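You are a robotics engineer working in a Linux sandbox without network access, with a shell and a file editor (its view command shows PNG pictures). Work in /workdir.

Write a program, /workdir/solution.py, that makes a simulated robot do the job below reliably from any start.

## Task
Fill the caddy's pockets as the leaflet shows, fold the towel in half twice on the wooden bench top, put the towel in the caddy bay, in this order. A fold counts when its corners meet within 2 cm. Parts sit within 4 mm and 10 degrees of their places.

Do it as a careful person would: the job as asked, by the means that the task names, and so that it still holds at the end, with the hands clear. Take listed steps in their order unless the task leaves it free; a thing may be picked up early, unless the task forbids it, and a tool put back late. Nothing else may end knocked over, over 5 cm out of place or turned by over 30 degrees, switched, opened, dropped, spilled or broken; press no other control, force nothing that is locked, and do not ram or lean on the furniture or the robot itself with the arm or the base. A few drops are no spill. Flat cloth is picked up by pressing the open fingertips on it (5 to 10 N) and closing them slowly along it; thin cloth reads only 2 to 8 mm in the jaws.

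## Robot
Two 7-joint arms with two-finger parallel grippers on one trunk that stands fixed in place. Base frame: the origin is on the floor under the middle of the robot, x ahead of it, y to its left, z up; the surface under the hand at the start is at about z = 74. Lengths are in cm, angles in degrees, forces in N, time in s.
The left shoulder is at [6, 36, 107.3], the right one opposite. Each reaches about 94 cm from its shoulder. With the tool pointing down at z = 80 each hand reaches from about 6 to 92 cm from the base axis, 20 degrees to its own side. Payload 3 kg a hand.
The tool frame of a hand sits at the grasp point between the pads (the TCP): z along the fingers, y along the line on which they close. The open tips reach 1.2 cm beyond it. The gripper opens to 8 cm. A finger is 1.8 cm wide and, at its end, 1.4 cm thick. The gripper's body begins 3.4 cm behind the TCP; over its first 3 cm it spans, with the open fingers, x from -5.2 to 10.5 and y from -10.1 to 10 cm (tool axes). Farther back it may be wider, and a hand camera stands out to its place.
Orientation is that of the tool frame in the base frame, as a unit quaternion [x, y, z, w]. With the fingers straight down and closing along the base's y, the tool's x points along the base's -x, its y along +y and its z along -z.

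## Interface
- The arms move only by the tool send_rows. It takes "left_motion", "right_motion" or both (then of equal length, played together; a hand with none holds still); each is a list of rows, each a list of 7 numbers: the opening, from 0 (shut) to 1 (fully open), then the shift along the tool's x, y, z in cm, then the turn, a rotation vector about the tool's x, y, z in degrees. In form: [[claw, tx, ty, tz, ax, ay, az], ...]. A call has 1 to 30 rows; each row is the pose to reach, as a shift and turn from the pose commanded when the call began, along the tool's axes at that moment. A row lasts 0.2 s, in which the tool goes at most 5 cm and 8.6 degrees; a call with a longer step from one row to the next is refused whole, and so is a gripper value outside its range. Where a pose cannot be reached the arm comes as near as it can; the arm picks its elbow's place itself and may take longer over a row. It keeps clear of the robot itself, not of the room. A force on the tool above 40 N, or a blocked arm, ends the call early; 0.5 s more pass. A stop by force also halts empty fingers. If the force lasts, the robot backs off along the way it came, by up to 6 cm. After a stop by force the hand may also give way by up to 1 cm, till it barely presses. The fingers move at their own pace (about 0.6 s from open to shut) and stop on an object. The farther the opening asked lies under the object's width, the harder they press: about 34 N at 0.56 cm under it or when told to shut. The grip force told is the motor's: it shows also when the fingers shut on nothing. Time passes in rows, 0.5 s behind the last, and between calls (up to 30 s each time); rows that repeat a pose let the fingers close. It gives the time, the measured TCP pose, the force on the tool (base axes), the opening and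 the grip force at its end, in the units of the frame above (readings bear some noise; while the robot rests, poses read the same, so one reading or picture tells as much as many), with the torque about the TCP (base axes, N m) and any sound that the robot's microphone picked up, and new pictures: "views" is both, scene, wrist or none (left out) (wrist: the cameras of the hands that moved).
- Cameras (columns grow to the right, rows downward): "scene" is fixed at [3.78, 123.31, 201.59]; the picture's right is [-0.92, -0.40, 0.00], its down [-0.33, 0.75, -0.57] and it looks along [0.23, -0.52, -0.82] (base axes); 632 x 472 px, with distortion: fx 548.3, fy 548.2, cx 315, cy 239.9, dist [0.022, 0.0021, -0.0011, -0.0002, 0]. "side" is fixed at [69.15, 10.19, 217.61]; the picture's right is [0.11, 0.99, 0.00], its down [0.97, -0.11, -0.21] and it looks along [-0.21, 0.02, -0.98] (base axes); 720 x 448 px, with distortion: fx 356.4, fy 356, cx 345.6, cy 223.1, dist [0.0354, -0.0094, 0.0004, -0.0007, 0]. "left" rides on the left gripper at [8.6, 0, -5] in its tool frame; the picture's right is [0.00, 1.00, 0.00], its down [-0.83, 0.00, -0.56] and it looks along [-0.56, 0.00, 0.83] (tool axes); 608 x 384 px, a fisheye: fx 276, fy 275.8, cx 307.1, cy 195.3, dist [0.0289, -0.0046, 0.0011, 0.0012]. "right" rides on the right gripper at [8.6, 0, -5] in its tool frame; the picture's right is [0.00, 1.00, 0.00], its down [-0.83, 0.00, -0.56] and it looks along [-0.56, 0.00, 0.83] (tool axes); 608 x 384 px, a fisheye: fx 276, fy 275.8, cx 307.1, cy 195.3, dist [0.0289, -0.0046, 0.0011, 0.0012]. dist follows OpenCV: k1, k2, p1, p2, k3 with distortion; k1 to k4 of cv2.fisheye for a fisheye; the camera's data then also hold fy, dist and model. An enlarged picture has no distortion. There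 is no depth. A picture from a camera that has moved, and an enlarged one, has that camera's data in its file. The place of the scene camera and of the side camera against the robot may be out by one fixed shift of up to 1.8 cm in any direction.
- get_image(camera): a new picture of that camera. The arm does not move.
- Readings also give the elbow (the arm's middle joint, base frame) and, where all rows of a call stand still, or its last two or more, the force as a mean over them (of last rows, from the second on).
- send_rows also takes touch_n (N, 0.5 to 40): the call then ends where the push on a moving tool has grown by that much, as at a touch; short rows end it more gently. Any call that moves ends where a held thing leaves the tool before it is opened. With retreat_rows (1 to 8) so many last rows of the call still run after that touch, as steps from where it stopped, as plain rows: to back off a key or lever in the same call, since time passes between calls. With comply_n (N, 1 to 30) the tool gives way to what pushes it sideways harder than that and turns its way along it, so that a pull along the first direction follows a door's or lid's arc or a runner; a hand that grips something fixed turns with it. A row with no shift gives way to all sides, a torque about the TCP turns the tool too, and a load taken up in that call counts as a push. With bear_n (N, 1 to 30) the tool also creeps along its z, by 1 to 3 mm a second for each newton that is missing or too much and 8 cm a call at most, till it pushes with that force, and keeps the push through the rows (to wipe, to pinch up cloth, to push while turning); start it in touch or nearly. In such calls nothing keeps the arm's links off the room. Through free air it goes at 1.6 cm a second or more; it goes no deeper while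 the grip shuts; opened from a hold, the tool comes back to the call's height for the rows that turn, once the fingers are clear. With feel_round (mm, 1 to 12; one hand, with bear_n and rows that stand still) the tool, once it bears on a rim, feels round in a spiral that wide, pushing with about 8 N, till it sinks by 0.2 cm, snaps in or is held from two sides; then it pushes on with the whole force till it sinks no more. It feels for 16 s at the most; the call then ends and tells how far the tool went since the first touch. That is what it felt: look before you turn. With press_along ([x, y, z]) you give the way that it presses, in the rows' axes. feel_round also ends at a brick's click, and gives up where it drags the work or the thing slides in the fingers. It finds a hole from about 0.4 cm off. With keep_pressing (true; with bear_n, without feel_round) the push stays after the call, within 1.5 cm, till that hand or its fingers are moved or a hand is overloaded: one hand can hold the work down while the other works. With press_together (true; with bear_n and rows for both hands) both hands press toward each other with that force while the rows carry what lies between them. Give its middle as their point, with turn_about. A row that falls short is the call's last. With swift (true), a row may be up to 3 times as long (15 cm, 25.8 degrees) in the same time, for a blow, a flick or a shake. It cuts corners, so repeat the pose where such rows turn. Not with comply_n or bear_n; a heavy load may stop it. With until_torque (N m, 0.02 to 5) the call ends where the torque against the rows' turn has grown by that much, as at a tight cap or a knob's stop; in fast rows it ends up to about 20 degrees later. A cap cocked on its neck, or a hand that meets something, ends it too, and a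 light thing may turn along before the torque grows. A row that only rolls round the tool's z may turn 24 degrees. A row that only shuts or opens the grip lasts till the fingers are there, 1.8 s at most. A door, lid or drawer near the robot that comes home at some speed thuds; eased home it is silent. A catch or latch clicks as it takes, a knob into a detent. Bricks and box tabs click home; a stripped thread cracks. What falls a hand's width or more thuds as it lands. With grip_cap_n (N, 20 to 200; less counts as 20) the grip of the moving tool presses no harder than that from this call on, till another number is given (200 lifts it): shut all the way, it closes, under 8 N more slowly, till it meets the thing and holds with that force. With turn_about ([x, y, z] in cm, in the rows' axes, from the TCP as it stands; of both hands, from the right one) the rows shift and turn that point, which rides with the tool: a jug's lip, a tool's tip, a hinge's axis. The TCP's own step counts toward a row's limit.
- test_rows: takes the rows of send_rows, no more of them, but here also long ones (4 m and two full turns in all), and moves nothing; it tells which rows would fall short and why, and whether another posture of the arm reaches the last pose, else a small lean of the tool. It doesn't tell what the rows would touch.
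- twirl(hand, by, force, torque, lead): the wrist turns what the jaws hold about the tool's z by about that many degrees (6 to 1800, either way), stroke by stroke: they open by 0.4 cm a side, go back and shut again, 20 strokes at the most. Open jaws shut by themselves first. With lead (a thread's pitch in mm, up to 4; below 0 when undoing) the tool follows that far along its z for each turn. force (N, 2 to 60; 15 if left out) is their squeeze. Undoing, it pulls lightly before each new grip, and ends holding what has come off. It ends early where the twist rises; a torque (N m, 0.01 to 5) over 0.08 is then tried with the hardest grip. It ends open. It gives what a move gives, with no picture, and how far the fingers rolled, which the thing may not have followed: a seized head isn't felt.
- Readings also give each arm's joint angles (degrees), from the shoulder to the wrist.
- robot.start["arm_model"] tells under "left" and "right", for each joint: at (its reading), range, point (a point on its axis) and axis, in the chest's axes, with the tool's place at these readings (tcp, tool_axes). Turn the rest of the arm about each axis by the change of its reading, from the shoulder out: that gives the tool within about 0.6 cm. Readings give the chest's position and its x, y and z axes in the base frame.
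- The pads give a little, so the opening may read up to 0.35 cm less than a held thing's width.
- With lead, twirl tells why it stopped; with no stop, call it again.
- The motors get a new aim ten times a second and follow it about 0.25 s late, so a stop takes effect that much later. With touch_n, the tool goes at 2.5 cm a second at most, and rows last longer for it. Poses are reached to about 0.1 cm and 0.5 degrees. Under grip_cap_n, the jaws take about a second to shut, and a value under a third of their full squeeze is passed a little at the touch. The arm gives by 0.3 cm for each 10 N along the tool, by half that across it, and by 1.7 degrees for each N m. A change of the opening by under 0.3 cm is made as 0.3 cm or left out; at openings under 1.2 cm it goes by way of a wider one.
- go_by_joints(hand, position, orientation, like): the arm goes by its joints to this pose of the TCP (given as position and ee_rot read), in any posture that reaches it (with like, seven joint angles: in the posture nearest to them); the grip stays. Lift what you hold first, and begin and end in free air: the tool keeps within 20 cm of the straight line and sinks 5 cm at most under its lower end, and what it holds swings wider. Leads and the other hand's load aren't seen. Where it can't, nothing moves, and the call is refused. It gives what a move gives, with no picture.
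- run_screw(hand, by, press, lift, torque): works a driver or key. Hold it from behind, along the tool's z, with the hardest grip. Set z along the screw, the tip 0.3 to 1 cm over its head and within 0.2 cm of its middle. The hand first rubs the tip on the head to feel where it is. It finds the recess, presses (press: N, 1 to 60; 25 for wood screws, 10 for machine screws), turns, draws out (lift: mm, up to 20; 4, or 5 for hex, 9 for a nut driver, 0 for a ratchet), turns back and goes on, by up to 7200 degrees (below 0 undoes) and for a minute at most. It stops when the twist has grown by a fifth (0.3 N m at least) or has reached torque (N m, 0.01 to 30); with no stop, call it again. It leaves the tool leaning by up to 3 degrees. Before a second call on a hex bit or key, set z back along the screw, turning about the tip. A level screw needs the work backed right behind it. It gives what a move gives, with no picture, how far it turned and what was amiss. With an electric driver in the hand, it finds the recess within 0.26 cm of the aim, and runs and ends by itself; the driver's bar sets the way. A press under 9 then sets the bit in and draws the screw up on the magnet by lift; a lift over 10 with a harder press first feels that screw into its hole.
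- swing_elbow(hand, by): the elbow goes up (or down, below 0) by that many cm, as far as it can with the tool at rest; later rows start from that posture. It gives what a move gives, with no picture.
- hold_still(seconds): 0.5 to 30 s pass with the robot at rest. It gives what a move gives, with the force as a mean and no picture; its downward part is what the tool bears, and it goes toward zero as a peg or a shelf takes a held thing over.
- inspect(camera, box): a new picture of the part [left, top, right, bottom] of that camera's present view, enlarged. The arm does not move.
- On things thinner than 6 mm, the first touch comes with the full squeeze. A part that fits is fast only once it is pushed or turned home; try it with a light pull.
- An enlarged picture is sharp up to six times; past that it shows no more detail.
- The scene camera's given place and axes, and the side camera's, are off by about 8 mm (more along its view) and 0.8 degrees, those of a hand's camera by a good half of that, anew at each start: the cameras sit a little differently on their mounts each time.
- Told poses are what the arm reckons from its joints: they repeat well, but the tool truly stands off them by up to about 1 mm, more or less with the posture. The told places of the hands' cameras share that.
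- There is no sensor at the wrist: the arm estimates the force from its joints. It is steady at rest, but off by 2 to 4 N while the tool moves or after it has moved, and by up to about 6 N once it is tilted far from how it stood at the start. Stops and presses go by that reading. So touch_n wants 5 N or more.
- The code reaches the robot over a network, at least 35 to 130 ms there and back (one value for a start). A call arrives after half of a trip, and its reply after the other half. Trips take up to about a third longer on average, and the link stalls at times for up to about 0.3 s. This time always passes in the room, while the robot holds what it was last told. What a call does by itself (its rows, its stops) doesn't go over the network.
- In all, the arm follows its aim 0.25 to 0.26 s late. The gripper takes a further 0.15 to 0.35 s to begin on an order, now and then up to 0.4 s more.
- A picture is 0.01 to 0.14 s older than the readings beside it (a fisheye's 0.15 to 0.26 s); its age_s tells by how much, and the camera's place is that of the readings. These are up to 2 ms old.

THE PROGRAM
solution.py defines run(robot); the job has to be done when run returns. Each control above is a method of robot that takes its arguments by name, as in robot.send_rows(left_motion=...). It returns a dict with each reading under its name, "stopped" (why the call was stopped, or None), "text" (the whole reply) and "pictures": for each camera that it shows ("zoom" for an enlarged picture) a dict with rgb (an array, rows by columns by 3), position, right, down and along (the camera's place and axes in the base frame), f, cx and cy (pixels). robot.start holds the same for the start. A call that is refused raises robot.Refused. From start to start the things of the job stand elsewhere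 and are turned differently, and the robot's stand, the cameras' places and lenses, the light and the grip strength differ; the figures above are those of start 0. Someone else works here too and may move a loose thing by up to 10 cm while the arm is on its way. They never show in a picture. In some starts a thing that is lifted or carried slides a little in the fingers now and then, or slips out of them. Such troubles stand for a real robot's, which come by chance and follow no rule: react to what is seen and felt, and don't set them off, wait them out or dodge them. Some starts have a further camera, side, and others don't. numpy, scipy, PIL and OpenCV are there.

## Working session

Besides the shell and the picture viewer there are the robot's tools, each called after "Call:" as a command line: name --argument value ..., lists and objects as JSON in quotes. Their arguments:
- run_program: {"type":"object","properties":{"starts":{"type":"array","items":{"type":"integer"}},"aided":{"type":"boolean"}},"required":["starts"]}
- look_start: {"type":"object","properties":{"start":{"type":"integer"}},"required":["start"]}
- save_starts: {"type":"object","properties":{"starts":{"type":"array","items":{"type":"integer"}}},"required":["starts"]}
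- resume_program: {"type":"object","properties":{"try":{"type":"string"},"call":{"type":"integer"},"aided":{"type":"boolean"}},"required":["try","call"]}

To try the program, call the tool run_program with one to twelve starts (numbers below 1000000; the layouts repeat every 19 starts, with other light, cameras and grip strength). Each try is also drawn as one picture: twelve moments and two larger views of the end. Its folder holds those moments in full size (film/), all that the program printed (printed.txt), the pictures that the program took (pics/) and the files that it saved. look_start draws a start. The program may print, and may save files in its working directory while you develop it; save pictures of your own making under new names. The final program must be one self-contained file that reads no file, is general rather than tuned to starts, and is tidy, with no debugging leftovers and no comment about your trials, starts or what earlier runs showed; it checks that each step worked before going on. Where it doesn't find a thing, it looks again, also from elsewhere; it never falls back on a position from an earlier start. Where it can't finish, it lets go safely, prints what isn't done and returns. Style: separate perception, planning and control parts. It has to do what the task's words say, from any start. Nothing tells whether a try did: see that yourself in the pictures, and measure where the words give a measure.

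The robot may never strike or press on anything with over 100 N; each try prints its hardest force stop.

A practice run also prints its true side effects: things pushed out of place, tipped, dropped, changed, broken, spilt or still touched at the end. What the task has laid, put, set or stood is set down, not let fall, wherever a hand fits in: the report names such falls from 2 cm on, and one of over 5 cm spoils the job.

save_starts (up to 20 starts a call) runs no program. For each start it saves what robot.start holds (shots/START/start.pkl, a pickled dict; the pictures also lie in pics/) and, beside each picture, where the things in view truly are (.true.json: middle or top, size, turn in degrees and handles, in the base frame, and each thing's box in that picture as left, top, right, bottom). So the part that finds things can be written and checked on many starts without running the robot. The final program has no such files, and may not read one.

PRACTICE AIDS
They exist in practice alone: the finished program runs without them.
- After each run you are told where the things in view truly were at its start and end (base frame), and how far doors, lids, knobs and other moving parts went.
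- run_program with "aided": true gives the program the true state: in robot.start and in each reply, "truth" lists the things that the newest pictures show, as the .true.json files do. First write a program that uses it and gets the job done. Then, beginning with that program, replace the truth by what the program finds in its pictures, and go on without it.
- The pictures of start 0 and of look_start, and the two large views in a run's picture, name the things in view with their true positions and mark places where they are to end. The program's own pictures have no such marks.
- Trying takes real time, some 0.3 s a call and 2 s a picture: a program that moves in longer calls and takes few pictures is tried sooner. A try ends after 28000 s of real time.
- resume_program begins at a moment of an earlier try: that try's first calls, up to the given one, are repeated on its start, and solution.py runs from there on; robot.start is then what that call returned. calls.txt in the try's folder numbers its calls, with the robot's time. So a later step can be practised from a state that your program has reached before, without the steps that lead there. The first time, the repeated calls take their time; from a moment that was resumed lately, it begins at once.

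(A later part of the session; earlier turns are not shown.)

```bash
cd /workdir; cat src/f_control.py; cat src/z_run.py; cat ed.py; cat build.py
```

```text
# ======================================================================================
# Control: the arms and their cameras
# ======================================================================================

HANDS = ('left', 'right')
TIME_LIMIT = 1550.0


class Stuck(Exception):
    """A step of the job cannot be done."""


@dataclass
class Step:
    """A corner of a hand's path. What is left out stays as it is."""
    pose: Pose = None
    opening: float = None
    rows: int = 1           # at least so many rows are taken to get there


class Arms:
    """The robot's controls, in terms of poses in the base frame."""

    def __init__(self, robot):
        self.robot, self.reply = robot, robot.start
        self.openings = {hand: min(self.width(hand), OPEN) for hand in HANDS}
        self.mounts = {hand: Mount() for hand in HANDS}
        self.reach = {}

    def pose(self, hand):
        return Pose(self.reply[f'{hand}_position'], Rotation.from_quat(self.reply[f'{hand}_ee_rot']).as_matrix())

    def width(self, hand):
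        return self.reply[f'{hand}_width']

    def force(self, hand):
        return vec(*self.reply.get(f'{hand}_mean force', self.reply[f'{hand}_wrist_force']))

    def is_wound_up(self, hand):
        """Has the shoulder turned so far that it hems the arm in?"""
        swing, _, twist = self.reply[f'{hand}_joint angles'][:3]
        return max(abs(swing), abs(twist)) > 100

    def _rows(self, hand, poses, openings):
        start, spin, rows = self.pose(hand).inv(), np.zeros(3), []
        for pose, opening in zip(poses, openings):
            short_way = rotvec(start.R @ pose.R)
            spin = min((short_way, short_way - 360 * unit(short_way)), key=lambda way: np.linalg.norm(way - spin))
            rows.append([float(value) for value in (np.clip(opening / OPEN, 0, 1), *(start @ pose).p, *spin)])
        return rows

    def follow(self, paths, speed=4.5, spin=7.5, **options):
        """Lead one or both hands through their steps together. Tells whether they got to the end.

        speed (cm) and spin (degrees) limit each row; the options are those of send_rows.
        """
        poses, openings = {h: [self.pose(h)] for h in paths}, {h: [self.openings[h]] for h in paths}
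        for steps in zip(*paths.values()):
            ends = {h: step.pose or poses[h][-1] for h, step in zip(paths, steps)}
            count = int(np.ceil(max([step.rows for step in steps]
                                    + [np.linalg.norm(ends[h].p - poses[h][-1].p) / speed for h in paths]
                                    + [turn_between(h, poses[h][-1], ends[h]) / spin for h in paths])))
            for hand, step in zip(paths, steps):
                poses[hand] += steps_between(hand, poses[hand][-1], ends[hand], count)
                last = openings[hand][-1]
                openings[hand] += list(np.linspace(last, last if step.opening is None else step.opening, count + 1)[1:])
        total = len(next(iter(poses.values()))) - 1
        for rows in np.array_split(np.arange(1, total + 1), (total + 29) // 30):
            part = slice(rows[0], rows[-1] + 1)
            motions = {f'{h}_motion': self._rows(h, poses[h][part], openings[h][part]) for h in paths}
            try:
                self.reply = self.robot.send_rows(**motions, **options)
            except self.robot.Refused:
                LOG('REFUSED', __import__('sys').exc_info()[1])  # DEV
                return False
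            self.openings.update({h: openings[h][rows[-1]] for h in paths})
            gaps = [self.pose(h).gap(poses[h][rows[-1]]) for h in paths]
            if VERBOSE or self.reply['stopped']: LOG('  ', self.reply['time_s'], (self.reply['stopped'] or '')[:110], *[f'{h[0]} {self.pose(h).p} F{self.force(h)} w{self.width(h)}' for h in paths], np.round(gaps, 2).tolist())  # DEV
            if self.reply['stopped'] or any(gap[0] > (3.0 if 'bear_n' in options else 0.8) or gap[1] > 4 for gap in gaps):
                if not self.reply['stopped']: LOG('   SHORT', np.round(gaps, 2).tolist(), [poses[h][rows[-1]] for h in paths], self.reply['text'][-420:].replace('\n', ' | '))  # DEV
                return False
        return True

    def go(self, hand, *poses, opening=None, **options):
        return self.follow({hand: [Step(pose, opening) for pose in poses]}, **options)

    def go_by_joints(self, hand, pose):
        """Go to a pose in the posture nearest to the one at the start. Tells whether the hand got there."""
        try:
            self.reply = self.robot.go_by_joints(hand=hand, position=pose.p.tolist(), like=self.robot.start[f'{hand}_joint angles'],
                                                 orientation=Rotation.from_matrix(pose.R).as_quat().tolist())
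        except self.robot.Refused:
            return False
        return self.pose(hand).gap(pose)[0] < 1.0

    def set_jaws(self, hand, opening):
        """Open or shut the jaws where the hand is, and return the width that they come to."""
        self.follow({hand: [Step(opening=opening)]})
        return self.width(hand)

    def can_reach(self, hand, pose):
        """Does the arm get to a pose by way of a point above it?"""
        key = (hand, *(pose.p / 3).round(), *(pose.R.ravel() * 6).round())
        if key not in self.reach:
            start = self.pose(hand)
            above = Pose((*pose.p[:2], max(pose.p[2], TABLE + 14)), pose.R)
            poses = steps_between(hand, start, above, 2 + int(turn_between(hand, start, above) / 45)) + [pose]
            try:
                answer = self.robot.test_rows(**{f'{hand}_motion': self._rows(hand, poses, [OPEN] * len(poses))})
                self.reach[key] = 'every row is in reach' in answer['text']
            except self.robot.Refused:
                self.reach[key] = False
            if not self.reach[key]: LOG('   out of reach', pose, 'from', start, len(poses), answer['text'][:330].replace('\n', ' | '))  # DEV
        return self.reach[key]

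    def _view(self, hand, picture):
        return View(picture, self.mounts[hand], self.pose(hand), self.width(hand))

    def look(self, hand):
        if self.reply['time_s'] > TIME_LIMIT:
            raise Stuck('it takes too long')
        reply = self.robot.get_image(camera=hand)
        self.truth = reply.get('truth')  # DEV
        return self._view(hand, reply['pictures'][hand])

    def look_closer(self, hand, view, points):
        """An enlarged picture of some points in the hand camera's present view."""
        uv, (rows, cols) = view.project(points), view.raw.shape[:2]
        middle, half = (uv.min(0) + uv.max(0)) / 2, max(np.ptp(uv, axis=0).max() / 2 + 15, 50)
        box = np.clip([*(middle - half), *(middle + half)], 0, [cols - 1, rows - 1] * 2)
        return self._view(hand, self.robot.inspect(camera=hand, box=[int(edge) for edge in box])['pictures']['zoom'])


# ======================================================================================
# The job as a whole
# ======================================================================================

def clear_off(arms):
    """Lower what a hand still holds till it rests, let go, and lift both hands clear."""
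    for hand in HANDS:
        if arms.openings[hand] == 0 and arms.width(hand) > 0.06:
            pose = arms.pose(hand)
            arms.go(hand, Pose(at_height(pose.p, 3), pose.R), speed=1, touch_n=6)
        arms.set_jaws(hand, min(arms.width(hand) + 2, OPEN))
        pose = arms.pose(hand)
        arms.go(hand, pose.shifted(Z * max(TABLE + 20 - pose.p[2], 0)), speed=3)


def run(robot):
    arms = Arms(robot)
    undone = ['the pockets are not filled', 'the towel does not lie neatly folded in the bay']
    try:
        kitting = Kitting(arms)
        undone[:1] = [f'the {name} is not in its pocket' for name in kitting.run()]
        LOG('PARTS', undone[:-1], arms.reply['time_s'])  # DEV
        cloth = Cloth(arms, kitting.scene)
        cloth.prepare()
        HOOK('prepared', cloth)  # DEV
        if TowelWork(cloth).run():
            undone.pop()
    except Stuck as reason:
        LOG('STUCK', reason)  # DEV
        print(f'Stopped: {reason}.')
        clear_off(arms)
    except Exception: LOG(__import__('traceback').format_exc())  # DEV
    LOG('RESULT', undone, arms.reply['time_s'])  # DEV
    print(f"Not done: {'; '.join(undone)}." if undone else 'Done.')
def sub(p,*pairs):
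    p='/workdir/src/'+p; s=open(p).read()
    for a,b in zip(pairs[::2],pairs[1::2]):
        assert a in s,(p,a); s=s.replace(a,b)
    open(p,'w').write(s)
def between(p,a,b,new):
    p='/workdir/src/'+p; s=open(p).read(); i=s.index(a); j=s.index(b,i) if b else len(s); open(p,'w').write(s[:i]+new+s[j:])
import glob,sys
final='final' in sys.argv
extra=[a for a in sys.argv[1:] if a.endswith('.py')]
files=sorted(glob.glob('/workdir/src/*.py'))
if extra: files=files[:-1]+extra
s=''.join(open(f).read() for f in files)
if final: s=''.join(l for l in s.splitlines(True) if not l.rstrip().endswith('# DEV'))
compile(s,'solution.py','exec'); open('/workdir/solution.py','w').write(s); print(len(s.splitlines()),'lines')
```

```bash
cd /workdir; sed -n 1,310p src/h_towel.py
```

```text
# ======================================================================================
# Control: looking at the towel and handling it
# ======================================================================================

class Cloth:
    """The hands' ways with the towel. Places are told from the bench's near edge and the caddy's left wall."""

    def __init__(self, arms, scene):
        self.arms, self.scene, self.sweeper = arms, scene, {}
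        self.relief = self.wall = None
        self.edges = []         # the bench's edge, as each view showed it

    # ---- looking

    @property
    def edge(self):
        return np.median(self.edges)

    def view_from(self, target, yaw, slant, distance):
        self.arms.go('left', self.raised('left', 18), viewpoint('left', target, yaw, slant, distance), opening=OPEN)
        return self.arms.look('left')

    def prepare(self):
        """Calibrate the left camera on the caddy, and map what stands around the towel."""
        arms, scene, views = self.arms, self.scene, []
        arms.go('right', self.raised('right', 22), PARKING['right'])
        for spot, *angles in (((0, 38, 0), 0, 20, 42), ((0, 6, 0), 20, 20, 38), ((0, 2, 2), -70, 35, 32),
                              ((2, 2, 2), -170, 12, 32), ((0, 45, 0), -110, 20, 40)):
            views.append(self.view_from(scene.caddy(spot), *angles))
            if len(views) == 1:
                balance_colours(views[0])
        scene.move_caddy(calibrate(views[:4], scene.caddy, scene.parts, inertia=60))
        scene.leaflet = find_leaflet(views, scene.caddy) or scene.leaflet
        map_benches(views, scene)
        towel = ndimage.binary_dilation(sum(find_towel([view], scene.caddy).mask for view in views[::4]), iterations=12)
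        scene.clutter &= sample(np.float32(towel), cells_at(GROUND)) < 0.5
        self.note_caddy(scene.caddy)
        self.edges = find_bench_edge(views, self.wall + 5, self.wall + 45)
        if not self.edges:
            raise Stuck("the bench's edge was not found")
        LOG('prepared', np.round(self.edges, 1), scene.caddy, arms.mounts['left'].error, 'leaflet', scene.leaflet, 'wall', self.wall)  # DEV

    def note_caddy(self, pose):
        self.scene.move_caddy(pose)
        self.relief = Relief(self.scene, clutter_height=4.2)
        self.wall = pose(np.array([(-15.3, 14.2, 0), (15.3, 14.2, 0)]))[:, 1].max()

    def check_caddy(self):
        """Look whether the caddy is still where it was."""
        view = self.view_from(self.scene.caddy((0, 2, 0)), 0, 20, 38)
        caddy, share = refit_caddy([view], self.scene.caddy, self.scene.parts)
        if share < 0.3:
            caddy, share = refit_caddy([view], spot_caddy(view) or caddy, self.scene.parts, WIDE_SEARCH)
        LOG('caddy', caddy.p - self.scene.caddy.p, round(share, 2))  # DEV
        if share >= 0.3:
            self.note_caddy(caddy)

    def see(self, hand, height=0.0):
        view = self.arms.look(hand)
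        outline = find_towel([view], self.scene.caddy, height)
        SHOW(self.arms, view, outline)  # DEV
        return outline

    def survey(self, y=22, yaws=(0, -90), height=0.0):
        """The towel's outline as the left camera shows it from some sides."""
        if self.arms.reply['time_s'] > getattr(self, 'cap', 1e9): raise Stuck('time cap')  # DEV
        views = [self.view_from(self.spot(16.5, y, 0), yaw, 18, 42) for yaw in yaws]
        self.edges += find_bench_edge(views, self.wall + 5, self.wall + 45)
        outline = find_towel(views, self.scene.caddy, height)
        SHOW(self.arms, views[0], outline)  # DEV
        return outline

    def find(self):
        """The towel's outline, wherever it lies on the bench or in the bay."""
        for y in (22, -10, 50, -35):
            outline = self.survey(y)
            if outline.area > 60:
                return outline
        raise Stuck('the towel was not found')

    # ---- handling

    def spot(self, x, y, height):
        return vec(self.edge + x, self.wall + y, TABLE + height)

    def holds(self, *hands):
        return all(self.arms.openings[hand] == 0 and 0.06 < self.arms.width(hand) < 2.0 for hand in hands)

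    def moved(self, hand, shift):
        """A hand's pose after a shift, as upright as may be."""
        pose = self.arms.pose(hand)
        return cloth_pose(hand, pose.p + shift, yaw_and_lean(hand, pose)[0])

    def raised(self, hand, height):
        pose = self.arms.pose(hand)
        return self.moved(hand, Z * (TABLE + height - pose.p[2])) if pose.p[2] < TABLE + height else pose

    def lead(self, *stations, **options):
        """Lead the hands through stations, each a pose per hand. Tells whether they got there and still hold the cloth."""
        hands = stations[0]
        return (self.arms.follow({hand: [Step(station[hand]) for station in stations] for hand in hands}, **options)
                and self.holds(*hands))

    def carry(self, hand, *poses, **options):
        return self.lead(*[{hand: pose} for pose in poses], **options)

    def stretch(self, point, span, step, most):
        """Move the left hand away from the right one, at a point, till the cloth pulls. Returns their distance, or 0."""
        slack = self.arms.force('right')
        tr = []  # DEV
        while span < most and (self.arms.force('right') - slack)[1] < 2.5:
            span += step
            if not (self.carry('left', abreast(point, span)['left']) and self.holds('right')):
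                return 0.0
            tr.append((round(float(span), 1), round(float((self.arms.force('right') - slack)[1]), 1)))  # DEV
        LOG('stretched', tr[-3:], len(tr), self.arms.width('left'), self.arms.width('right'))  # DEV
        return span - 0.8 * step

    def hover(self, pinch):
        """Bring open jaws over their place, by way of a safe height."""
        above = cloth_pose(pinch.hand, pinch.point(lift=14), pinch.yaw)
        return self.arms.follow({pinch.hand: [Step(self.raised(pinch.hand, 14)), Step(above, pinch.opening)]})

    def sweep(self, *pinches, press=7):
        """Press the finger tips down and close them along the cloth. Tells whether each hand has got it."""
        arms = self.arms
        self.sweeper.update({p.hand: np.sign(p.turn[:, 1] @ p.way) for p in pinches})
        if not (arms.follow({p.hand: [Step(p.pose(lift=5), p.opening), Step(p.pose(lift=1.4))] for p in pinches}, speed=3)
                and arms.follow({p.hand: [Step(p.pose())] for p in pinches}, speed=0.6)):
            return False
        if not arms.follow({p.hand: [Step(rows=3), Step(p.pose(closed=1), 0.0, rows=10), Step()] for p in pinches}, bear_n=press):
            arms.follow({p.hand: [Step(opening=0.0), Step(rows=2)] for p in pinches})
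        LOG('sweep', *[f'{p.hand} {p.edge[:2]} yaw {p.yaw:.0f} lean {angle_between(p.turn[:, 2], -Z):.0f} w{arms.width(p.hand)}' for p in pinches])  # DEV
        return self.holds(*[p.hand for p in pinches])

    def release(self, *hands, toward=None):
        """Open the jaws with one finger standing still, and lift the hands off.

        The cloth falls flat toward the other finger: the one that swept it in, or that on a given side.
        """
        paths = {}
        for hand in hands:
            way = unit(self.arms.pose(hand).R[:, 1] * (1, 1, 0))
            way = way * (self.sweeper.get(hand, 1) if toward is None else np.sign(way @ toward))
            way = way * (self.arms.openings[hand] == 0)
            paths[hand] = [Step(self.moved(hand, 2.5 * way), 5.0, rows=4), Step(rows=2), Step(self.moved(hand, 3 * way + 9 * Z))]
        if not self.arms.follow(paths, speed=2.2):
            self.arms.follow({hand: [Step(opening=5.0), Step(self.raised(hand, 10))] for hand in hands}, speed=2.2)

    def slide(self, start, goal):
        """Press the left hand's open finger tips on the cloth and slide it. Both places are given by a point and a yaw."""
        arms = self.arms

        def on(place, height):
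            return cloth_pose('left', at_height(place[0], TIP + height), place[1])

        if (arms.follow({'left': [Step(self.raised('left', 14)), Step(on(start, 10), 7.0), Step(on(start, 2))]})
                and arms.go('left', on(start, 0.5), speed=0.6) and arms.follow({'left': [Step(rows=4)]}, bear_n=6)):
            arms.follow({'left': [Step(on(goal, arms.pose('left').p[2] - TABLE - TIP)), Step()]}, speed=1.0, spin=4, bear_n=6)
        arms.go('left', self.raised('left', 10), speed=2)

    def withdraw(self, hand):
        """Take an empty hand out of the way; where it is hemmed in, by its joints."""
        aside = cloth_pose(hand, self.spot(10, 52 if hand == 'left' else -46, 28))
        if self.arms.go(hand, self.raised(hand, 16), aside) and not self.arms.is_wound_up(hand):
            return
        LOG('by joints', hand, self.arms.reply[f'{hand}_joint angles'])  # DEV
        inward = unit((SHOULDERS[hand] - self.arms.pose(hand).p) * (1, 1, 0))
        self.arms.go(hand, self.arms.pose(hand).shifted(4 * inward + 6 * Z), self.moved(hand, 4 * inward + 16 * Z))
        if not (self.arms.go_by_joints(hand, aside) or self.arms.go(hand, aside)):
            raise Stuck(f'the {hand} arm is blocked')

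    def put_down(self):
        """End with empty hands, the right one out of the way. What they still hold is trailed onto the bench."""
        arms = self.arms
        holder = next((hand for hand in HANDS if self.holds(hand)), None)
        if holder and arms.pose(holder).p[0] < self.edge + 8:
            arms.follow({hand: [Step(self.moved(hand, 8 * X + 6 * Z))] for hand in HANDS if self.holds(hand)}, speed=3)
        other = 'left' if holder == 'right' else 'right'
        for hand in HANDS:
            if hand != holder and arms.openings[hand] == 0:
                self.release(hand)
        self.withdraw(other)
        if holder:
            LOG('put down', holder)  # DEV
            path = ((15, 10, 44), (20, 35, 4)) if holder == 'left' else ((14, 8, 40), (10, 8, 5))
            arms.go(holder, self.raised(holder, 14), *[cloth_pose(holder, self.spot(*point)) for point in path], speed=3)
            self.release(holder)
        if holder == 'right':
            self.withdraw('right')
        LOG('joints', *[arms.reply[f'{hand}_joint angles'][:4] for hand in HANDS])  # DEV
        if arms.is_wound_up('left'):
            self.withdraw('left')


# ======================================================================================
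# The job, second step: the towel is spread out
# ======================================================================================

# The path of the hands that lay the towel down: distance from the bench's near edge, height and roll.
LAYING_PATH = ((7.5, 30, 0), (-1.5, 27, 12), (-1.5, 15, 12), (11.5, 7, 0), (27.5, 2, 0))


class Spreading:
    """Hangs the towel from two corners and draws it onto the bench, until these share a long edge."""

    def __init__(self, cloth):
        self.cloth, self.arms, self.missed = cloth, cloth.arms, []

    def misses(self, corner):
        return sum(np.linalg.norm(corner.tip - spot) < 3 for spot in self.missed)

    def doubt(self, corner):
        """How unpromising a corner is to pinch, with the misses so far."""
        return corner.doubt + 0.8 * self.misses(corner)

    def take(self, hand, corners):
        """Pinch and lift the first of some corners that the hand can get at. Tells whether it holds."""
        cloth = self.cloth
        for corner in corners:
            step = 0.6 if self.misses(corner) % 2 else 0.2
            pinch = corner_pinch(hand, corner, cloth.relief, step)
            if pinch and cloth.hover(pinch):
                closer = cloth.see(hand).nearest(corner.tip, 2.5)
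                pinch = closer and corner_pinch(hand, closer, cloth.relief, step) or pinch
                if cloth.sweep(pinch) and cloth.carry(hand, cloth.raised(hand, 7), speed=2):
                    return True
                self.missed.append(corner.tip)
                cloth.release(hand)
                return False
        return False

    def take_top_layer(self, outline):
        """Gather a ridge inside the outline with the left hand, and lift it. Tells whether it holds."""
        cloth = self.cloth
        points = (at_height(point, cloth.scene.height_under([point]) - TABLE + 0.4) for point in outline.inner_points())
        pinches = (ridge_pinch('left', point, way, -45) for point in points for way in (X, Y))
        pinch = next((pinch for pinch in pinches if pinch.fits(cloth.relief)), None)
        if pinch and cloth.hover(pinch):
            if cloth.sweep(pinch, press=5) and cloth.carry('left', cloth.raised('left', 7), speed=2):
                return True
            cloth.release('left')
        return False

    def locate_tip(self, hand, holder, swing):
        """Let the towel hang from one hand before the other one's camera. Returns where its lowest tip is, or None."""
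        arms, cloth = self.arms, self.cloth
        top = cloth.spot(14, min(-4, 20 - cloth.wall), TIP_HEIGHT + 42)
        lookout = sideways(hand, at_height(top, TIP_HEIGHT + 5), -62, 20)
        lookout = lookout.shifted(-20 * unit(lookout.R[:, 2] * (1, 1, 0)))

        def look(aside):
            arms.follow({hand: [Step(lookout @ Pose(aside * Y), OPEN), Step(rows=2)]})
            view = arms.look(hand)
            TIPSHOW(arms, view, spot_tips(view, top))  # DEV
            return view

        if not cloth.carry(holder, cloth.raised(holder, 54), sideways(holder, top, -55, swing), speed=3.5):
            return None
        arms.go(hand, cloth_pose(hand, lookout.p + 8 * X), opening=OPEN)     # from a stretched arm, the shoulder doesn't wind up
        lowest = min([spot[2] for spot in spot_tips(look(0), top)], default=0)
        top = top - Z * max(lowest - TABLE - TIP_HEIGHT, 0)
        if not cloth.carry(holder, sideways(holder, top, -55, swing), speed=2):
            return None
        return find_tip([look(aside) for aside in (0, 9, -9)], top)

    def take_tip(self, hand, tip):
        """Clamp a hanging tip from below. Tells whether the hand holds it."""
        arms, pose = self.arms, sideways(hand, tip, -100, 20)
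        if arms.go(hand, pose @ Pose((4, 0, -10))) and arms.go(hand, pose @ Pose((4, 0, 0)), pose, speed=2):
            arms.follow({hand: [Step(opening=0.0, rows=5), Step(rows=2)]})
        TIPSHOW(arms, arms.look(hand), [tip])  # DEV
        LOG('took', hand, arms.width(hand), 'length %.1f' % max(np.linalg.norm(tip - arms.pose(h).p) for h in HANDS), min((np.round(pose.inv()(c), 1).tolist() for c in TOWEL(arms)), key=np.linalg.norm) if TOWEL(arms) is not None else '')  # DEV
        if self.cloth.holds(hand):
            return True
        arms.follow({hand: [Step(opening=OPEN, rows=2), Step(pose @ Pose((4, 0, 0))), Step(pose @ Pose((4, 0, -12)))]}, speed=3)
        return False

    def hang_by_diagonal(self):
        """Pass the towel from hand to hand by its lowest tip, until they hold opposite corners. Tells whether they do."""
        arms, cloth = self.arms, self.cloth
        holder, hand = HANDS
        for attempt in range(5):
            tip = self.locate_tip(hand, holder, -30 * (attempt % 2))
            if not cloth.holds(holder):
                return False
            if tip is None or not self.take_tip(hand, tip):
                continue
            length = np.linalg.norm(tip - arms.pose(holder).p)
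            point = at_height(tip, 54)
            if not cloth.lead({'right': sideways('right', point, -45), 'left': sideways('left', point + 0.8 * length * Y, -45)}, speed=3):
                return False
            if length > 38 or hand == 'left' or attempt > 2:
                return True
            arms.follow({holder: [Step(opening=OPEN, rows=3), Step(rows=2), Step(arms.pose(holder) @ Pose(-12 * Z))]})
            holder, hand = hand, holder
        return False

    def lay(self):
        """Stretch the towel and draw it over the near edge onto the bench. Returns how far the hands are apart, or 0.

        By its diagonal, the towel is laid with its right tip over the bay.
        """
        arms, cloth, start = self.arms, self.cloth, self.cloth.spot(8.5, 0, 34)
        span = np.clip(np.linalg.norm(arms.pose('left').p - arms.pose('right').p) - 2, 23, 42)
        if not cloth.lead({hand: cloth.raised(hand, 12) for hand in HANDS}, abreast(start, span), speed=4):
            return 0.0
        span = cloth.stretch(start, span, 1.2, 45)
```

```bash
cd /workdir; sed -n 310,600p src/h_towel.py
```

```text
        span = cloth.stretch(start, span, 1.2, 45)
        if span < 28:
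            return 0.0
        y = 38 - span if span > DIAGONAL else 22 - span / 2
        *in_the_air, touching, end = (abreast(cloth.spot(x, y, height), span, roll) for x, height, roll in LAYING_PATH)
        end = {hand: pose.shifted(Z * max(cloth.relief.lift_needed(pose(hand_points(0))) - 0.4, 3 * (pose.p[1] < cloth.wall)))
               for hand, pose in end.items()}
        cloth.lead(*in_the_air, speed=3.5)
        return span * (cloth.holds(*HANDS) and cloth.lead(touching, end, speed=2.5))

    def change_to_long_edge(self):
        """From the laid diagonal, move the left hand to the corner that shares a long edge with the right hand's.

        Tells whether it holds that corner; it doesn't try while that half of the towel lies underneath.
        """
        cloth = self.cloth
        cloth.release('left', toward=X)
        outline = cloth.survey(22, yaws=(-90,))
        partners = sorted((corner for corner in outline.corners if leads_to(outline, corner, self.arms.pose('right').p)), key=self.doubt)
        LOG('choice', partners)  # DEV
        return any(self.take('left', partners) for _ in range(2))

    def lay_out(self):
        """Lay the towel out from both hands. If they hold its diagonal, go on with a long edge."""
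        span = self.lay()
        if span > DIAGONAL:
            span = self.change_to_long_edge() and self.lay()
        if span:
            self.cloth.release(*HANDS, toward=X)
        elif not self.cloth.holds('left'):
            self.cloth.release('right', toward=X)

    def takeable(self, edge):
        return all(self.misses(corner) < 2 and corner_pinch(hand, corner, self.cloth.relief)
                   for hand, corner in zip(HANDS, (edge.left, edge.right)))

    def draw_nearer(self, edge):
        """Slide the flat towel's right end toward the right arm, until its near edge lies along the bench's."""
        def place(corner, along):
            return corner + 6 * along + 8 * np.cross(along, Z), heading(along) - 180

        goal = self.cloth.spot(-0.2, min(edge.right.tip[1] - self.cloth.wall, 2.5), 0)
        LOG('DRAW', edge.right, edge.left)  # DEV
        self.cloth.slide(place(edge.right.tip, edge.along), place(goal, Y))

    def run(self, lay_again=False):
        """Spread the towel out and return the pinches for its first fold."""
        cloth, lays, draws = self.cloth, 0, 0
        for count in range(1, 26):
            outline = cloth.find()
            edge = None if lay_again else flat_edge(outline)
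            pinches = edge and edge.midline_pinches(cloth.relief)
            if pinches:
                return pinches
            draws = draws + 1 if edge and draws < 2 else 0
            if draws:
                self.draw_nearer(edge)
                continue
            edge = next(filter(self.takeable, long_edges(outline)), None)
            LOG('round', self.arms.reply['time_s'], edge and (edge.left, edge.right), len(long_edges(outline)))  # DEV
            lays = lays + 1 if edge and lays < 3 and not is_folded(outline) else 0
            if lays:
                if self.take('right', [edge.right]) and self.take('left', [edge.left]):
                    self.lay_out()
                elif cloth.holds('right'):
                    cloth.release('right')
            else:
                corners = [] if is_folded(outline) or count % 5 == 0 else sorted(outline.corners, key=self.doubt)
                if (self.take('left', corners) or self.take_top_layer(outline)) and self.hang_by_diagonal():
                    self.missed = []
                    self.lay_out()
            cloth.put_down()
            lay_again = False
        raise Stuck('the towel could not be spread out')


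# ======================================================================================
# The job, last steps: the towel is folded twice and laid in the bay
# ======================================================================================

class Folding:
    """Each fold is made by lifting the towel along the fold's line and drawing it over the bench's near edge."""

    def __init__(self, cloth):
        self.cloth, self.arms = cloth, cloth.arms

    def measure(self, y, near, height):
        outline = self.cloth.survey(y, height=height)
        sheet = Sheet(outline, near) if outline.area > 100 else None
        REL(self.arms, f'{sheet} area {outline.area:.0f}')  # DEV
        return sheet

    def fold_lengthwise(self, pinches):
        """Make the first fold with both hands. Tells whether the towel was laid down."""
        arms, cloth = self.arms, self.cloth
        if not (all(cloth.hover(pinch) for pinch in pinches) and cloth.sweep(*pinches)):
            cloth.release(*HANDS)
            return False
        span = np.linalg.norm(arms.pose('left').p - arms.pose('right').p)
        y = 21.5 - span / 2

        def at(x, height):
            return abreast(cloth.spot(x, y, height), span)

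        if not cloth.lead({hand: cloth.raised(hand, 8) for hand in HANDS}, at(10, 18), speed=3):
            return False
        cloth.lead(at(-2.5, 18), at(-3, 7), speed=2.5)
        if not (cloth.holds(*HANDS) and cloth.lead(at(1.5, 3.5), at(13.5, 3.2), at(17.5, 2.2), speed=2)):
            return False
        cloth.release(*HANDS, toward=X)
        return True

    def fold_across(self, strip):
        """Make the second fold with the left hand. Tells whether the towel was laid down.

        A first pinch on the crease raises both layers into a tent, whose faces the jaws then clamp nearer the middle.
        """
        arms, cloth = self.arms, self.cloth
        crease = strip.outline.closest_point(strip.spot(0, 1))
        crease = strip.middle + strip.across * ((crease - strip.middle) @ strip.across)
        pinch = ridge_pinch('left', crease - 0.1 * strip.across, -strip.along, 0)
        if not (pinch.fits(cloth.relief) and cloth.hover(pinch) and cloth.sweep(pinch)
                and cloth.carry('left', cloth.raised('left', 5.5), speed=1.0)):
            cloth.release('left')
            return False

        def astride(height):
            return cloth_pose('left', at_height(crease - 4.4 * strip.across, height), pinch.yaw)

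        arms.follow({'left': [Step(opening=OPEN, rows=5), Step()]})
        arms.go('left', cloth.raised('left', 7), astride(7), astride(TIP + 0.4), speed=1.2)
        arms.follow({'left': [Step(opening=0.0, rows=8), Step()]})
        LOG('clamped', arms.width('left'))  # DEV

        def over(x, height, yaw=-90, roll=0):
            return cloth_pose('left', cloth.spot(x, 31, height), yaw, roll=roll)

        if not (cloth.holds('left')
                and cloth.carry('left', cloth.raised('left', 21), over(6.5, 21, -45), over(-2.5, 21), speed=2, spin=5)
                and cloth.carry('left', over(-2.5, 13), over(7.5, 5), over(16.5, 3.3, roll=22), over(21.5, 2.4, roll=22), speed=2)):
            return False
        cloth.release('left', toward=X)
        return True

    def flatten(self, packet, side):
        """Press down the packet's corners, which lie at its spot(side, side). Returns how far they still stand up."""
        arms, cloth = self.arms, self.cloth
        corner, outward = packet.spot(side, side), side * unit(packet.along + packet.across)
        top = cloth.scene.height_under([corner]) - TABLE + 0.5

        def at(inside, height, lean):
            return cloth_pose('left', at_height(corner - inside * outward, TIP + top + height), *lean)

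        leans = (lean for lean in ((-45, 0), (-90, -14)) if cloth.relief.clearance(at(0.7, 0, lean)(hand_points(0))) > 0.3)
        lean = next(leans, None)
        if lean:
            if (arms.go('left', cloth.raised('left', 14), at(4, 10, lean), at(4, 2.5, lean), opening=0.0)
                    and arms.go('left', at(3.5, 1.1, lean), at(0.7, 0.6, lean), speed=0.8)):
                arms.follow({'left': [Step(rows=16)]}, bear_n=7)
            arms.follow({'left': [Step(cloth.raised('left', 6)), Step(cloth.raised('left', 14), OPEN)]}, speed=2)
        view = cloth.view_from(corner, heading(outward), 56, 27)
        REL(self.arms, f'pressed {rise_at(corner, view, cloth.scene.caddy, top):.2f}')  # DEV
        return rise_at(corner, view, cloth.scene.caddy, top)

    def jut_out(self, packet):
        """Slide the packet till its open end juts out over the bench's near edge. Returns it as it then lies, or None."""
        cloth, length = self.cloth, packet.size[0]

        def place(spine, along):
            return spine - 7.5 * along, heading(along) + 90

        for _ in range(3):
            start, goal = packet.spot(1, 0), cloth.spot(length - OVERHANG, 34.5, 0)
            cloth.slide(place(start, packet.along), place(goal + 0.4 * unit(goal - start), X))
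            packet = self.measure(30, X, 0.5)
            LOG('jut', packet and round(cloth.edge + length - packet.spot(1, 0)[0], 2), round(cloth.edge, 2))  # DEV
            if not packet or (abs(cloth.edge + length - OVERHANG - packet.spot(1, 0)[0]) < 0.5 and abs(heading(packet.along)) < 5):
                return packet
        return None

    def scoop(self, y):
        """Pass one finger under what juts out from the bench at y, and clamp it by its faces. Tells whether the hand holds it."""
        arms, cloth = self.arms, self.cloth

        def at(x, height, opening=OPEN, **lean):
            return scoop_pose(vec(cloth.edge + x, y, TABLE + height), opening, **lean)

        way_in = [cloth_pose('left', vec(cloth.edge + 14, y, TABLE + 18), 90), at(9.5, 14, tilt=0, pitch=25), at(1.5, 8, pitch=25), at(-3.7, 2)]
        under = arms.go('left', cloth.raised('left', 18), *way_in, opening=OPEN, speed=3, spin=6)
        under = under and arms.go('left', at(-3.7, -1.3), at(-0.6, -3.6), speed=1.2)
        if under and arms.follow({'left': [Step(at(-0.6, -2.4, 7.0), 7.0, rows=3), Step(at(-0.9, -0.5, 4.0), 4.0, rows=5), Step(),
                                           Step(at(-0.4, 0.5, 0.4), 0.0, rows=7), Step(rows=2)]}) and cloth.holds('left'):
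            LOG('scooped', arms.width('left'), arms.reply['left_joint angles'])  # DEV
            hang = cloth_pose('left', vec(cloth.edge + 12, y, TABLE + 24), 90, SCOOP_PITCH)
            arms.look('left'); REL(arms, 'clamp')  # DEV
            return cloth.carry('left', at(-0.2, 4, 0.4, pitch=20), at(4, 10, 0.4, pitch=25), at(12, 22, 0.4, tilt=0, pitch=25), hang, speed=2, spin=5)
        arms.set_jaws('left', OPEN)
        arms.go('left', *[pose for pose in way_in[::-1] if pose.p[2] > arms.pose('left').p[2]], speed=2, spin=6)
        return False

    def stow(self, packet):
        """Lift the packet by its open end and draw it over the caddy's near wall into the bay. Tells whether it was laid there."""
        cloth, caddy = self.cloth, self.cloth.scene.caddy
        packet = self.jut_out(packet)
        if not (packet and self.scoop(packet.spot(-0.8, -SCOOP_ASIDE)[1])):
            return False
        cloth.arms.look('left'); REL(cloth.arms, 'hang')  # DEV

        def over(x, height, roll=0):
            return cloth_pose('left', caddy((x, 4.5 - SCOOP_ASIDE * PACKET[1] / 2, height)), heading(caddy.R[:, 0]) - 90, SCOOP_PITCH, roll)

        if not (cloth.carry('left', over(-12, 24), over(-19, 24), speed=2.5, spin=6)
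                and not (cloth.arms.look('left') and REL(cloth.arms, 'turned'))  # DEV
                and cloth.carry('left', over(-19, 16), over(-9, 9.5), over(3, 6.5, 12), over(5.5, 3.2, 12), speed=2)):
            return False
        cloth.arms.look('left'); REL(cloth.arms, 'down')  # DEV
        cloth.release('left', toward=X)
        return True


class TowelWork:
    """Folds the towel and lays it in the bay. What turns out untidy is spread out and done again, with less strictness."""

    def __init__(self, cloth):
        self.cloth, self.spreading, self.folding = cloth, Spreading(cloth), Folding(cloth)
        self.leniency = 1.0

    def neat_strip(self):
        """The towel, if it lies neatly folded once; else None."""
        strip = self.folding.measure(22, Y, 0.15)
        return strip if strip and is_neat_strip(strip, self.leniency) else None

    def is_neat(self, packet, notch):
        return packet is not None and packet.is_like(PACKET, 0.7 * self.leniency, notch * self.leniency)

    def lies_low(self, packet, side):
        return self.folding.flatten(packet, side) < 0.85 * self.leniency ** 2

    def fold_once(self):
        """Returns the strip that the first fold makes of the towel, or None."""
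        for misses in range(3):
            pinches = self.spreading.run(lay_again=misses == 2)
            LOG('SPREAD', self.cloth.arms.reply['time_s']); NAME(self.cloth.arms); pinches = HOOK('flat', self, pinches) or pinches  # DEV
            laid = self.folding.fold_lengthwise(pinches)
            self.cloth.put_down()
            if laid:
                return self.neat_strip()
        return None

    def fold_again(self, strip):
        """Returns the packet that the second fold makes of a strip, or None."""
        for _ in range(3):
            laid = self.folding.fold_across(strip)
            self.cloth.put_down()
            if laid:
                packet = self.folding.measure(30, X, 0.5)
                HOOK('bench', self, packet)  # DEV
                return packet if self.is_neat(packet, 1.3) and self.lies_low(packet, -1) else None
            strip = self.neat_strip()
            if not strip:
                break
        return None

    def stow(self, packet):
        """Tells whether a packet was laid in the bay and is still neat."""
        for _ in range(3):
            self.cloth.check_caddy()
            laid = self.folding.stow(packet)
            self.cloth.put_down()
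            if laid:
                self.cloth.check_caddy()
                packet = self.folding.measure(-10, X, 1.1)
                HOOK('bay', self, packet)  # DEV
                return self.is_neat(packet, 1.4) and lies_in_bay(packet, self.cloth.scene.caddy) and self.lies_low(packet, 1)
            packet = self.folding.measure(30, X, 0.5)
            if not self.is_neat(packet, 1.4):
                break
        return False

    def run(self):
        """Tells whether the towel lies folded in the bay in the end."""
        for self.leniency in (1.0, 1.0, 1.1, 1.2, 1.4, 1.7):
            strip = self.fold_once()
            packet = strip and self.fold_again(strip)
            if packet and self.stow(packet):
                return True
            LOG('REDO')  # DEV
            self.cloth.check_caddy()
        return False
```

```bash
cd /workdir; cat src/e_plan.py
```

```text
# ======================================================================================
# Planning: free space, grips and moves for the parts
# ======================================================================================

DOWN = turn(Y, 180)
SHOULDERS = {'left': vec(6, 36, 107.3), 'right': vec(6, -36, 107.3)}
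WRIST_MIDDLE = {'left': -45.0, 'right': 45.0}      # the yaw, from the arm's own heading, at mid travel
WRIST_TRAVEL = 152.0                               # how far the yaw may go to either side of that


def tool_turn(yaw=0.0, pitch=0.0):
    """A downward tool. At yaw 0 its camera is on the -x side; a positive pitch raises the camera."""
    return turn(Z, yaw) @ turn(Y, pitch) @ DOWN


def middle_yaw(hand, point):
    return heading(point - SHOULDERS[hand]) + WRIST_MIDDLE[hand]


def yaw_and_lean(hand, pose):
    """A tool's yaw, unwound to lie within the wrist's travel, and its lean as a rotation vector."""
    along = pose.R[:, 2]
    upright = turn(np.cross(along, -Z) + 1e-9, angle_between(along, -Z)) @ pose.R
    middle = middle_yaw(hand, pose.p)
    yaw = middle + wrap(heading(-upright[:, 0]) - middle)
    return yaw, rotvec(tool_turn(yaw).T @ pose.R)


def wrist_strain(hand, pose):
    """0 in the middle of the wrist's travel and 1 at its ends."""
    return abs(yaw_and_lean(hand, pose)[0] - middle_yaw(hand, pose.p)) / WRIST_TRAVEL


def steps_between(hand, start, end, count):
    """Tool poses evenly spaced from one pose (left out) to another, turning the way that the wrist can."""
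    (yaw0, lean0), (yaw1, lean1) = yaw_and_lean(hand, start), yaw_and_lean(hand, end)
    return [Pose(start.p + t * (end.p - start.p), tool_turn(yaw0 + t * (yaw1 - yaw0))
                 @ Rotation.from_rotvec(lean0 + t * (lean1 - lean0), degrees=True).as_matrix())
            for t in np.arange(1, count + 1) / count]


def turn_between(hand, start, end):
    (yaw0, lean0), (yaw1, lean1) = yaw_and_lean(hand, start), yaw_and_lean(hand, end)
    return abs(yaw1 - yaw0) + np.linalg.norm(lean1 - lean0)


def viewpoint(hand, target, yaw, slant, distance):
    """The tool pose whose camera looks at a point along a heading, slanted so far from the vertical."""
    middle = middle_yaw(hand, target)
    R = tool_turn(middle + np.clip(wrap(yaw - middle), -140, 140), 34 - slant)
    return Pose(target - R @ (distance * vec(-0.559, 0, 0.829) + vec(8.6, 0, -5)), R)


def box_surface(low, high, spacing):
    axes = [np.linspace(a, b, int(np.ceil((b - a) / spacing)) + 1) for a, b in zip(low, high)]
    points = np.stack(np.meshgrid(*axes), -1).reshape(-1, 3)
    return points[(np.isclose(points, low) | np.isclose(points, high)).any(1)]


@functools.lru_cache(maxsize=64)
def hand_points(opening):
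    """Points on the gripper's surface, closest together at the finger tips."""
    return np.vstack([box_surface(low, high, 0.45 + 0.12 * abs(high[2] - TIP)) for low, high in hand_boxes(opening)])


@functools.lru_cache(maxsize=None)
def part_points(kind):
    return np.vstack([box_surface(s.corners.min(0), s.corners.max(0), 0.6) for s in kind.solids if s.facing is None])


class Relief:
    """The heights of all that stands on the benches, on a fine level grid."""
    STEP = 0.125
    MARGINS = (0.12, 0.25, 0.45, 0.8, 1.3)

    def __init__(self, scene, without=(), clutter_height=7.0):
        self.origin = GROUND[0, 0, :2]
        fine = int(0.5 / self.STEP)
        self.heights = np.float32(TABLE + clutter_height * scene.clutter).repeat(fine, 0).repeat(fine, 1)
        solids = scene.fixtures() + [(s, scene.leaflet) for s in LEAFLET if scene.leaflet]
        solids += [(s, p.pose) for p in scene.parts if p not in without for s in p.kind.solids if s.facing is None]
        for solid, pose in solids:
            self._add(pose(solid.corners))
        self.swollen = []
        for margin in self.MARGINS:
            size = 2 * int(round(margin / self.STEP)) + 1
            self.swollen.append(cv2.dilate(self.heights, cv2.getStructuringElement(cv2.MORPH_ELLIPSE, (size, size))))

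    def _cells(self, points):
        cells = ((points[..., :2] - self.origin) / self.STEP).round().astype(int)
        return np.clip(cells, 0, np.array(self.heights.shape) - 1)

    def _add(self, corners):
        (i0, j0), (i1, j1) = self._cells(corners.min(0)), self._cells(corners.max(0)) + 1
        xy = np.stack(np.mgrid[i0:i1, j0:j1], -1) * self.STEP + self.origin
        sides, faces = ConvexHull(corners[:, :2]).equations, ConvexHull(corners).equations
        faces = np.unique(faces[faces[:, 2] > 0.05].round(4), axis=0)
        top = (-(xy @ faces[:, :2].T + faces[:, 3]) / faces[:, 2]).min(-1)
        inside = (xy @ sides[:, :2].T + sides[:, 2] < 0.02).all(-1)
        self.heights[i0:i1, j0:j1] = np.maximum(self.heights[i0:i1, j0:j1], top * inside)

    def clearance(self, points):
        """How far some points keep clear as they come down from above; room below counts double."""
        i, j = self._cells(points).T
        best = 0.0
        for margin, heights in zip(self.MARGINS, self.swollen):
            room = 2.0 * (points[:, 2] - heights[i, j]).min()
            best = max(best, min(room, margin))
            if room < margin:
                break
        return best

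    def lift_needed(self, points):
        """How far some points must rise to pass over everything with the widest margin."""
        i, j = self._cells(points).T
        return (self.swollen[-1][i, j] - points[:, 2]).max() + 1.0


def flight(hand, start, end, relief, points):
    """The corners of a path that goes straight up, across just high enough, and straight down."""
    count = 2 + int(np.linalg.norm(end.p - start.p) / 1.5 + turn_between(hand, start, end) / 8)
    level = max(pose.p[2] + relief.lift_needed(pose(points)) for pose in [start] + steps_between(hand, start, end, count))
    return [pose.shifted(Z * max(level - pose.p[2], 0)) for pose in (start, end)] + [end]


@dataclass(eq=False)
class Grip:
    """A way of holding a part: the tool's pose in the part's frame."""
    frame: Pose
    width: float
    cost: float


def pad_contact(kind, frame):
    """How long the patch is in which a pad touches a part, on the worse side."""
    lengths = []
    for side in (-1, 1):
        reach = side * frame.inv()(kind.corners)[:, 1]
        face = kind.corners[reach > reach.max() - 0.1]
        x, _, z = frame.inv()(box_surface(face.min(0), face.max(0), 0.15)).T
        on_pad = (abs(x) < 0.8) & (abs(z - 0.1) < 1.0)
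        lengths.append(np.hypot(np.ptp(x[on_pad]), np.ptp(z[on_pad])) if on_pad.any() else 0.0)
    return min(lengths)


def grip_frames(kind):
    """Tool poses in a part's frame that may do for gripping it, each with a cost."""
    top, backs = kind.size[2], (0.0, 0.35, 0.65)
    for spin in [0] if kind.round else [0, 90, 180, 270]:
        sides = (0.0,) if kind.round or spin % 180 else (0.0, -1.2, 1.2)
        for pitch in (-110, -100, -90, -30, -20, -10, 0, 10, 20, 30, 50, 58, 66, 74, 90):
            R, steep = tool_turn(spin, pitch), abs(pitch) > 40
            heights = np.arange(top - 0.2, top / 2 - 0.3, -0.35) if steep else top - vec(0.1, 0.4, 0.7, 1.1, 1.6)
            for height, back, side in itertools.product(heights, backs if steep else [0], sides if pitch == 0 else [0]):
                cost = 0.8 * max(0.8 - (top - height), 0) + 0.8 * back + abs(side) + 0.05 * (height - top / 2)
                yield Pose(height * Z + R @ (side, 0, -back), R), cost + 0.3 * (spin % 180 > 0)
        for roll, back, side in itertools.product((-90, 90), backs, sides):     # by its top and its foot
            R = turn(Z, spin) @ turn(X, roll)
            yield Pose(kind.corners[:, 2].max() / 2 * Z + R @ (side, 0, -back), R), 2.0 + 0.8 * back + abs(side)


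@functools.lru_cache(maxsize=None)
def grips(kind):
    """The grips of a kind of part that give the pads a hold and keep the gripper's body clear of it."""
    found = []
    for frame, cost in grip_frames(kind):
        local, contact = frame.inv()(part_points(kind)), pad_contact(kind, frame)
        if contact > 0.9 and not any(((local > low - 0.3) & (local < high + 0.3)).all(1).any()
                                     for low, high in hand_boxes(OPEN)[6:]):
            found.append(Grip(frame, round(np.ptp(local[:, 1]), 2), cost + 2.0 * max(1.7 - contact, 0)))
    return found


@dataclass(eq=False)
class Stop:
    """A place where the hand takes or leaves a part."""
    tool: Pose
    part: Pose
    opening: float
    cost: float


@dataclass(eq=False)
class Move:
    part: Part
    grip: Grip
    take: Stop
    leave: Stop
    pocket: tuple = None    # None: the part is only set aside


def way_in(tool):
    """The direction from which open jaws come in: from above, square to the line on which they close."""
    return unit(Z - tool.R[:, 1] * tool.R[2, 1])


class MovePlanner:
    """Chooses how to take a part and where to leave it. reachable(pose) tells whether the arm gets there."""

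    def __init__(self, hand, scene, reachable):
        self.hand, self.scene, self.reachable = hand, scene, reachable

    def _posture_cost(self, tool, most_lean):
        lean = angle_between(tool.R[:, 2], -Z)
        if lean > most_lean or abs(tool.R[2, 1]) > 0.35:
            return np.inf
        strain = wrist_strain(self.hand, tool)
        cramped = max(tool.R[:, 2] @ unit((tool.p - SHOULDERS[self.hand]) * (1, 1, 0)) - 0.35, 0)
        return np.inf if strain > 1 else 0.6 * strain ** 4 + min(lean, 30) / 25 + max(lean - 58, 0) / 20 + 5 * cramped

    def _room(self, tool, opening, relief):
        backs = (0, 2, 4) if abs(tool.R[2, 1]) > 0.04 else (0,)
        return min(relief.clearance(tool(hand_points(opening)) + back * way_in(tool)) for back in backs)

    @staticmethod
    def _spun(kind, pose):
        """The poses that look the same as a given one."""
        if not kind.round:
            return [pose]
        up = pose.R.T @ Z
        first = heading(up) if np.hypot(*up[:2]) > 0.05 else -heading(pose.R[:, 0])
        return [pose @ Pose(R=turn(Z, first + spin)) for spin in range(0, 360, 15)]

    def takes(self, part, grip, relief):
        stops = []
        for pose in self._spun(part.kind, part.pose):
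            tool = pose @ grip.frame
            cost = self._posture_cost(tool, 42)
            if cost < np.inf:
                room, opening = max((min(self._room(tool, grip.width + 2 * gap, relief), gap), grip.width + 2 * gap)
                                    for gap in np.minimum((0.3, 0.5, 0.9), (OPEN - grip.width) / 2))
                if room > 0.11:
                    stops.append(Stop(tool, pose, opening, cost + 0.35 / room))
        return sorted(stops, key=lambda stop: stop.cost)

    def leaves(self, grip, targets, relief, most_lean):
        stops, opening = [], grip.width + 0.7
        for pose, extra in targets:
            tool = pose @ grip.frame
            cost = self._posture_cost(tool, most_lean) + extra
            cost += 0.4 * (pose.p[2] > TABLE + 0.3) * max(tool.R[:, 0] @ self.scene.caddy.R[:, 0], 0)     # to see empty pockets
            if cost < np.inf:
                rooms = [(self._room(tool.shifted(drop * Z), opening, relief), drop) for drop in (0, 0.2, 0.4, 0.7)]
                rooms = [(0.3 / room + 2.5 * drop, drop) for room, drop in rooms if room > 0.11]
                if rooms:
                    stops.append(Stop(tool.shifted(min(rooms)[1] * Z), pose, opening, cost + min(rooms)[0]))
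        return sorted(stops, key=lambda stop: stop.cost)

    def free_spots(self, near, relief):
        """A few bare places on the benches with room around them, not far from a point, with their costs."""
        fine = int(0.5 / relief.STEP)
        room = ndimage.distance_transform_edt(relief.heights[::fine, ::fine] < TABLE + 0.3) / 2
        firm = ndimage.distance_transform_edt(self.scene.bare & (GROUND[..., 0] > BENCH_EDGE)) / 2
        cost = np.linalg.norm(GROUND - near, axis=-1) / 25 + np.maximum(12 - room, 0) / 3
        cost[(room < 5) | (firm < 4.5) | (abs(GROUND[..., 0] - 50) > 12)] = np.inf
        cost[(GROUND[..., 1] > self.scene.caddy.p[1]) | (GROUND[..., 1] < self.scene.right_end + 5)] = np.inf
        spots = []
        while len(spots) < 2 and cost.min() < np.inf:
            spots.append((GROUND.reshape(-1, 3)[cost.argmin()], cost.min()))
            cost[np.linalg.norm(GROUND - spots[-1][0], axis=-1) < 7] = np.inf
        return spots

    def resting_places(self, part, attitudes, relief):
        """Poses on free spots, with their costs, in some attitudes turned about the vertical."""
        kind, targets = part.kind, []
        for (spot, cost), attitude, yaw in itertools.product(self.free_spots(part.centre, relief), attitudes,
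                                                             range(0, 360, 20)):
            R = turn(Z, yaw) @ attitude
            pose = Pose(spot - R @ kind.middle * (1, 1, 0) - Z * (kind.corners @ R[2]).min(), R)
            # The next grip is easiest with the top, or else the long side, pointing away from the caddy.
            pointer = R[:, 2] if abs(R[2, 2]) < 0.5 else None if kind.round else R[:, 0]
            targets.append((pose, cost + (0 if pointer is None else (wrap(heading(pointer) + 90) / 110) ** 4)))
        return targets

    def destinations(self, part, pocket, relief):
        """Where a part may go, best first: home, or on a free spot upright, lying, or tilted as it is."""
        if pocket and part.tilt < 25:
            yield pocket, [(pose, 0.0) for pose in self._spun(part.kind, self.scene.goal(pocket))], 22
        yield None, self.resting_places(part, [np.eye(3)], relief), 78
        lying = [turn(Y, 90), turn(Y, -90)] + [turn(X, 90), turn(X, -90)] * (not part.kind.round)
        yield None, self.resting_places(part, lying, relief), 78
        yield None, self.resting_places(part, [part.pose.R], relief), 78

    def move_part(self, part, pocket):
        """The cheapest move of a part to its pocket or, failing that, to a free spot; or None."""
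        relief = Relief(self.scene, without=[part])
        takes = [(grip, self.takes(part, grip, relief)) for grip in grips(part.kind)]
        for home, targets, most_lean in self.destinations(part, pocket, relief):
            moves = [Move(part, grip, take, leave, home) for grip, stops in takes if stops
                     for leave in self.leaves(grip, targets, relief, most_lean)[:12] for take in stops[:8]]
            for move in sorted(moves, key=lambda move: move.grip.cost + move.take.cost + move.leave.cost):
                if self.reachable(move.take.tool) and self.reachable(move.leave.tool):
                    LOG('plan', part.kind.name, 'HOME' if home else 'ASIDE', f'grip {move.grip.cost:.2f} take {move.take.cost:.2f} leave {move.leave.cost:.2f}', move.grip.frame, 'w', move.grip.width, 'open', round(move.take.opening, 2), '\n    take', move.take.tool, 'leave', move.leave.tool, 'drop', round((move.leave.tool.p - move.leave.part(move.grip.frame.p))[2], 2))  # DEV
                    return move
        return None

    def next_move(self, part, pocket):
        """A move of a part toward its pocket, or of a neighbour that stands in the way; or None."""
        move = self.move_part(part, pocket)
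        for other in sorted(self.scene.parts, key=lambda other: np.linalg.norm(other.centre - part.centre))[1:]:
            if not move and not self.scene.is_home(other) and np.linalg.norm(other.centre - part.centre) < 14:
                move = self.move_part(other, None)
        return move

    def revised(self, move, grip, tool):
        """A move that is under way, planned anew for the grip as it has turned out; or None."""
        relief = Relief(self.scene, without=[move.part])
        for home, targets, most_lean in self.destinations(move.part, move.pocket, relief):
            stops = self.leaves(grip, targets, relief, most_lean + 5)
            for stop in sorted(stops, key=lambda stop: stop.cost + turn_between(self.hand, tool, stop.tool) / 30
                               + np.linalg.norm(tool.p - stop.tool.p) / 5):
                if self.reachable(stop.tool):
                    return replace(move, grip=grip, leave=stop, pocket=home)
        return None
```

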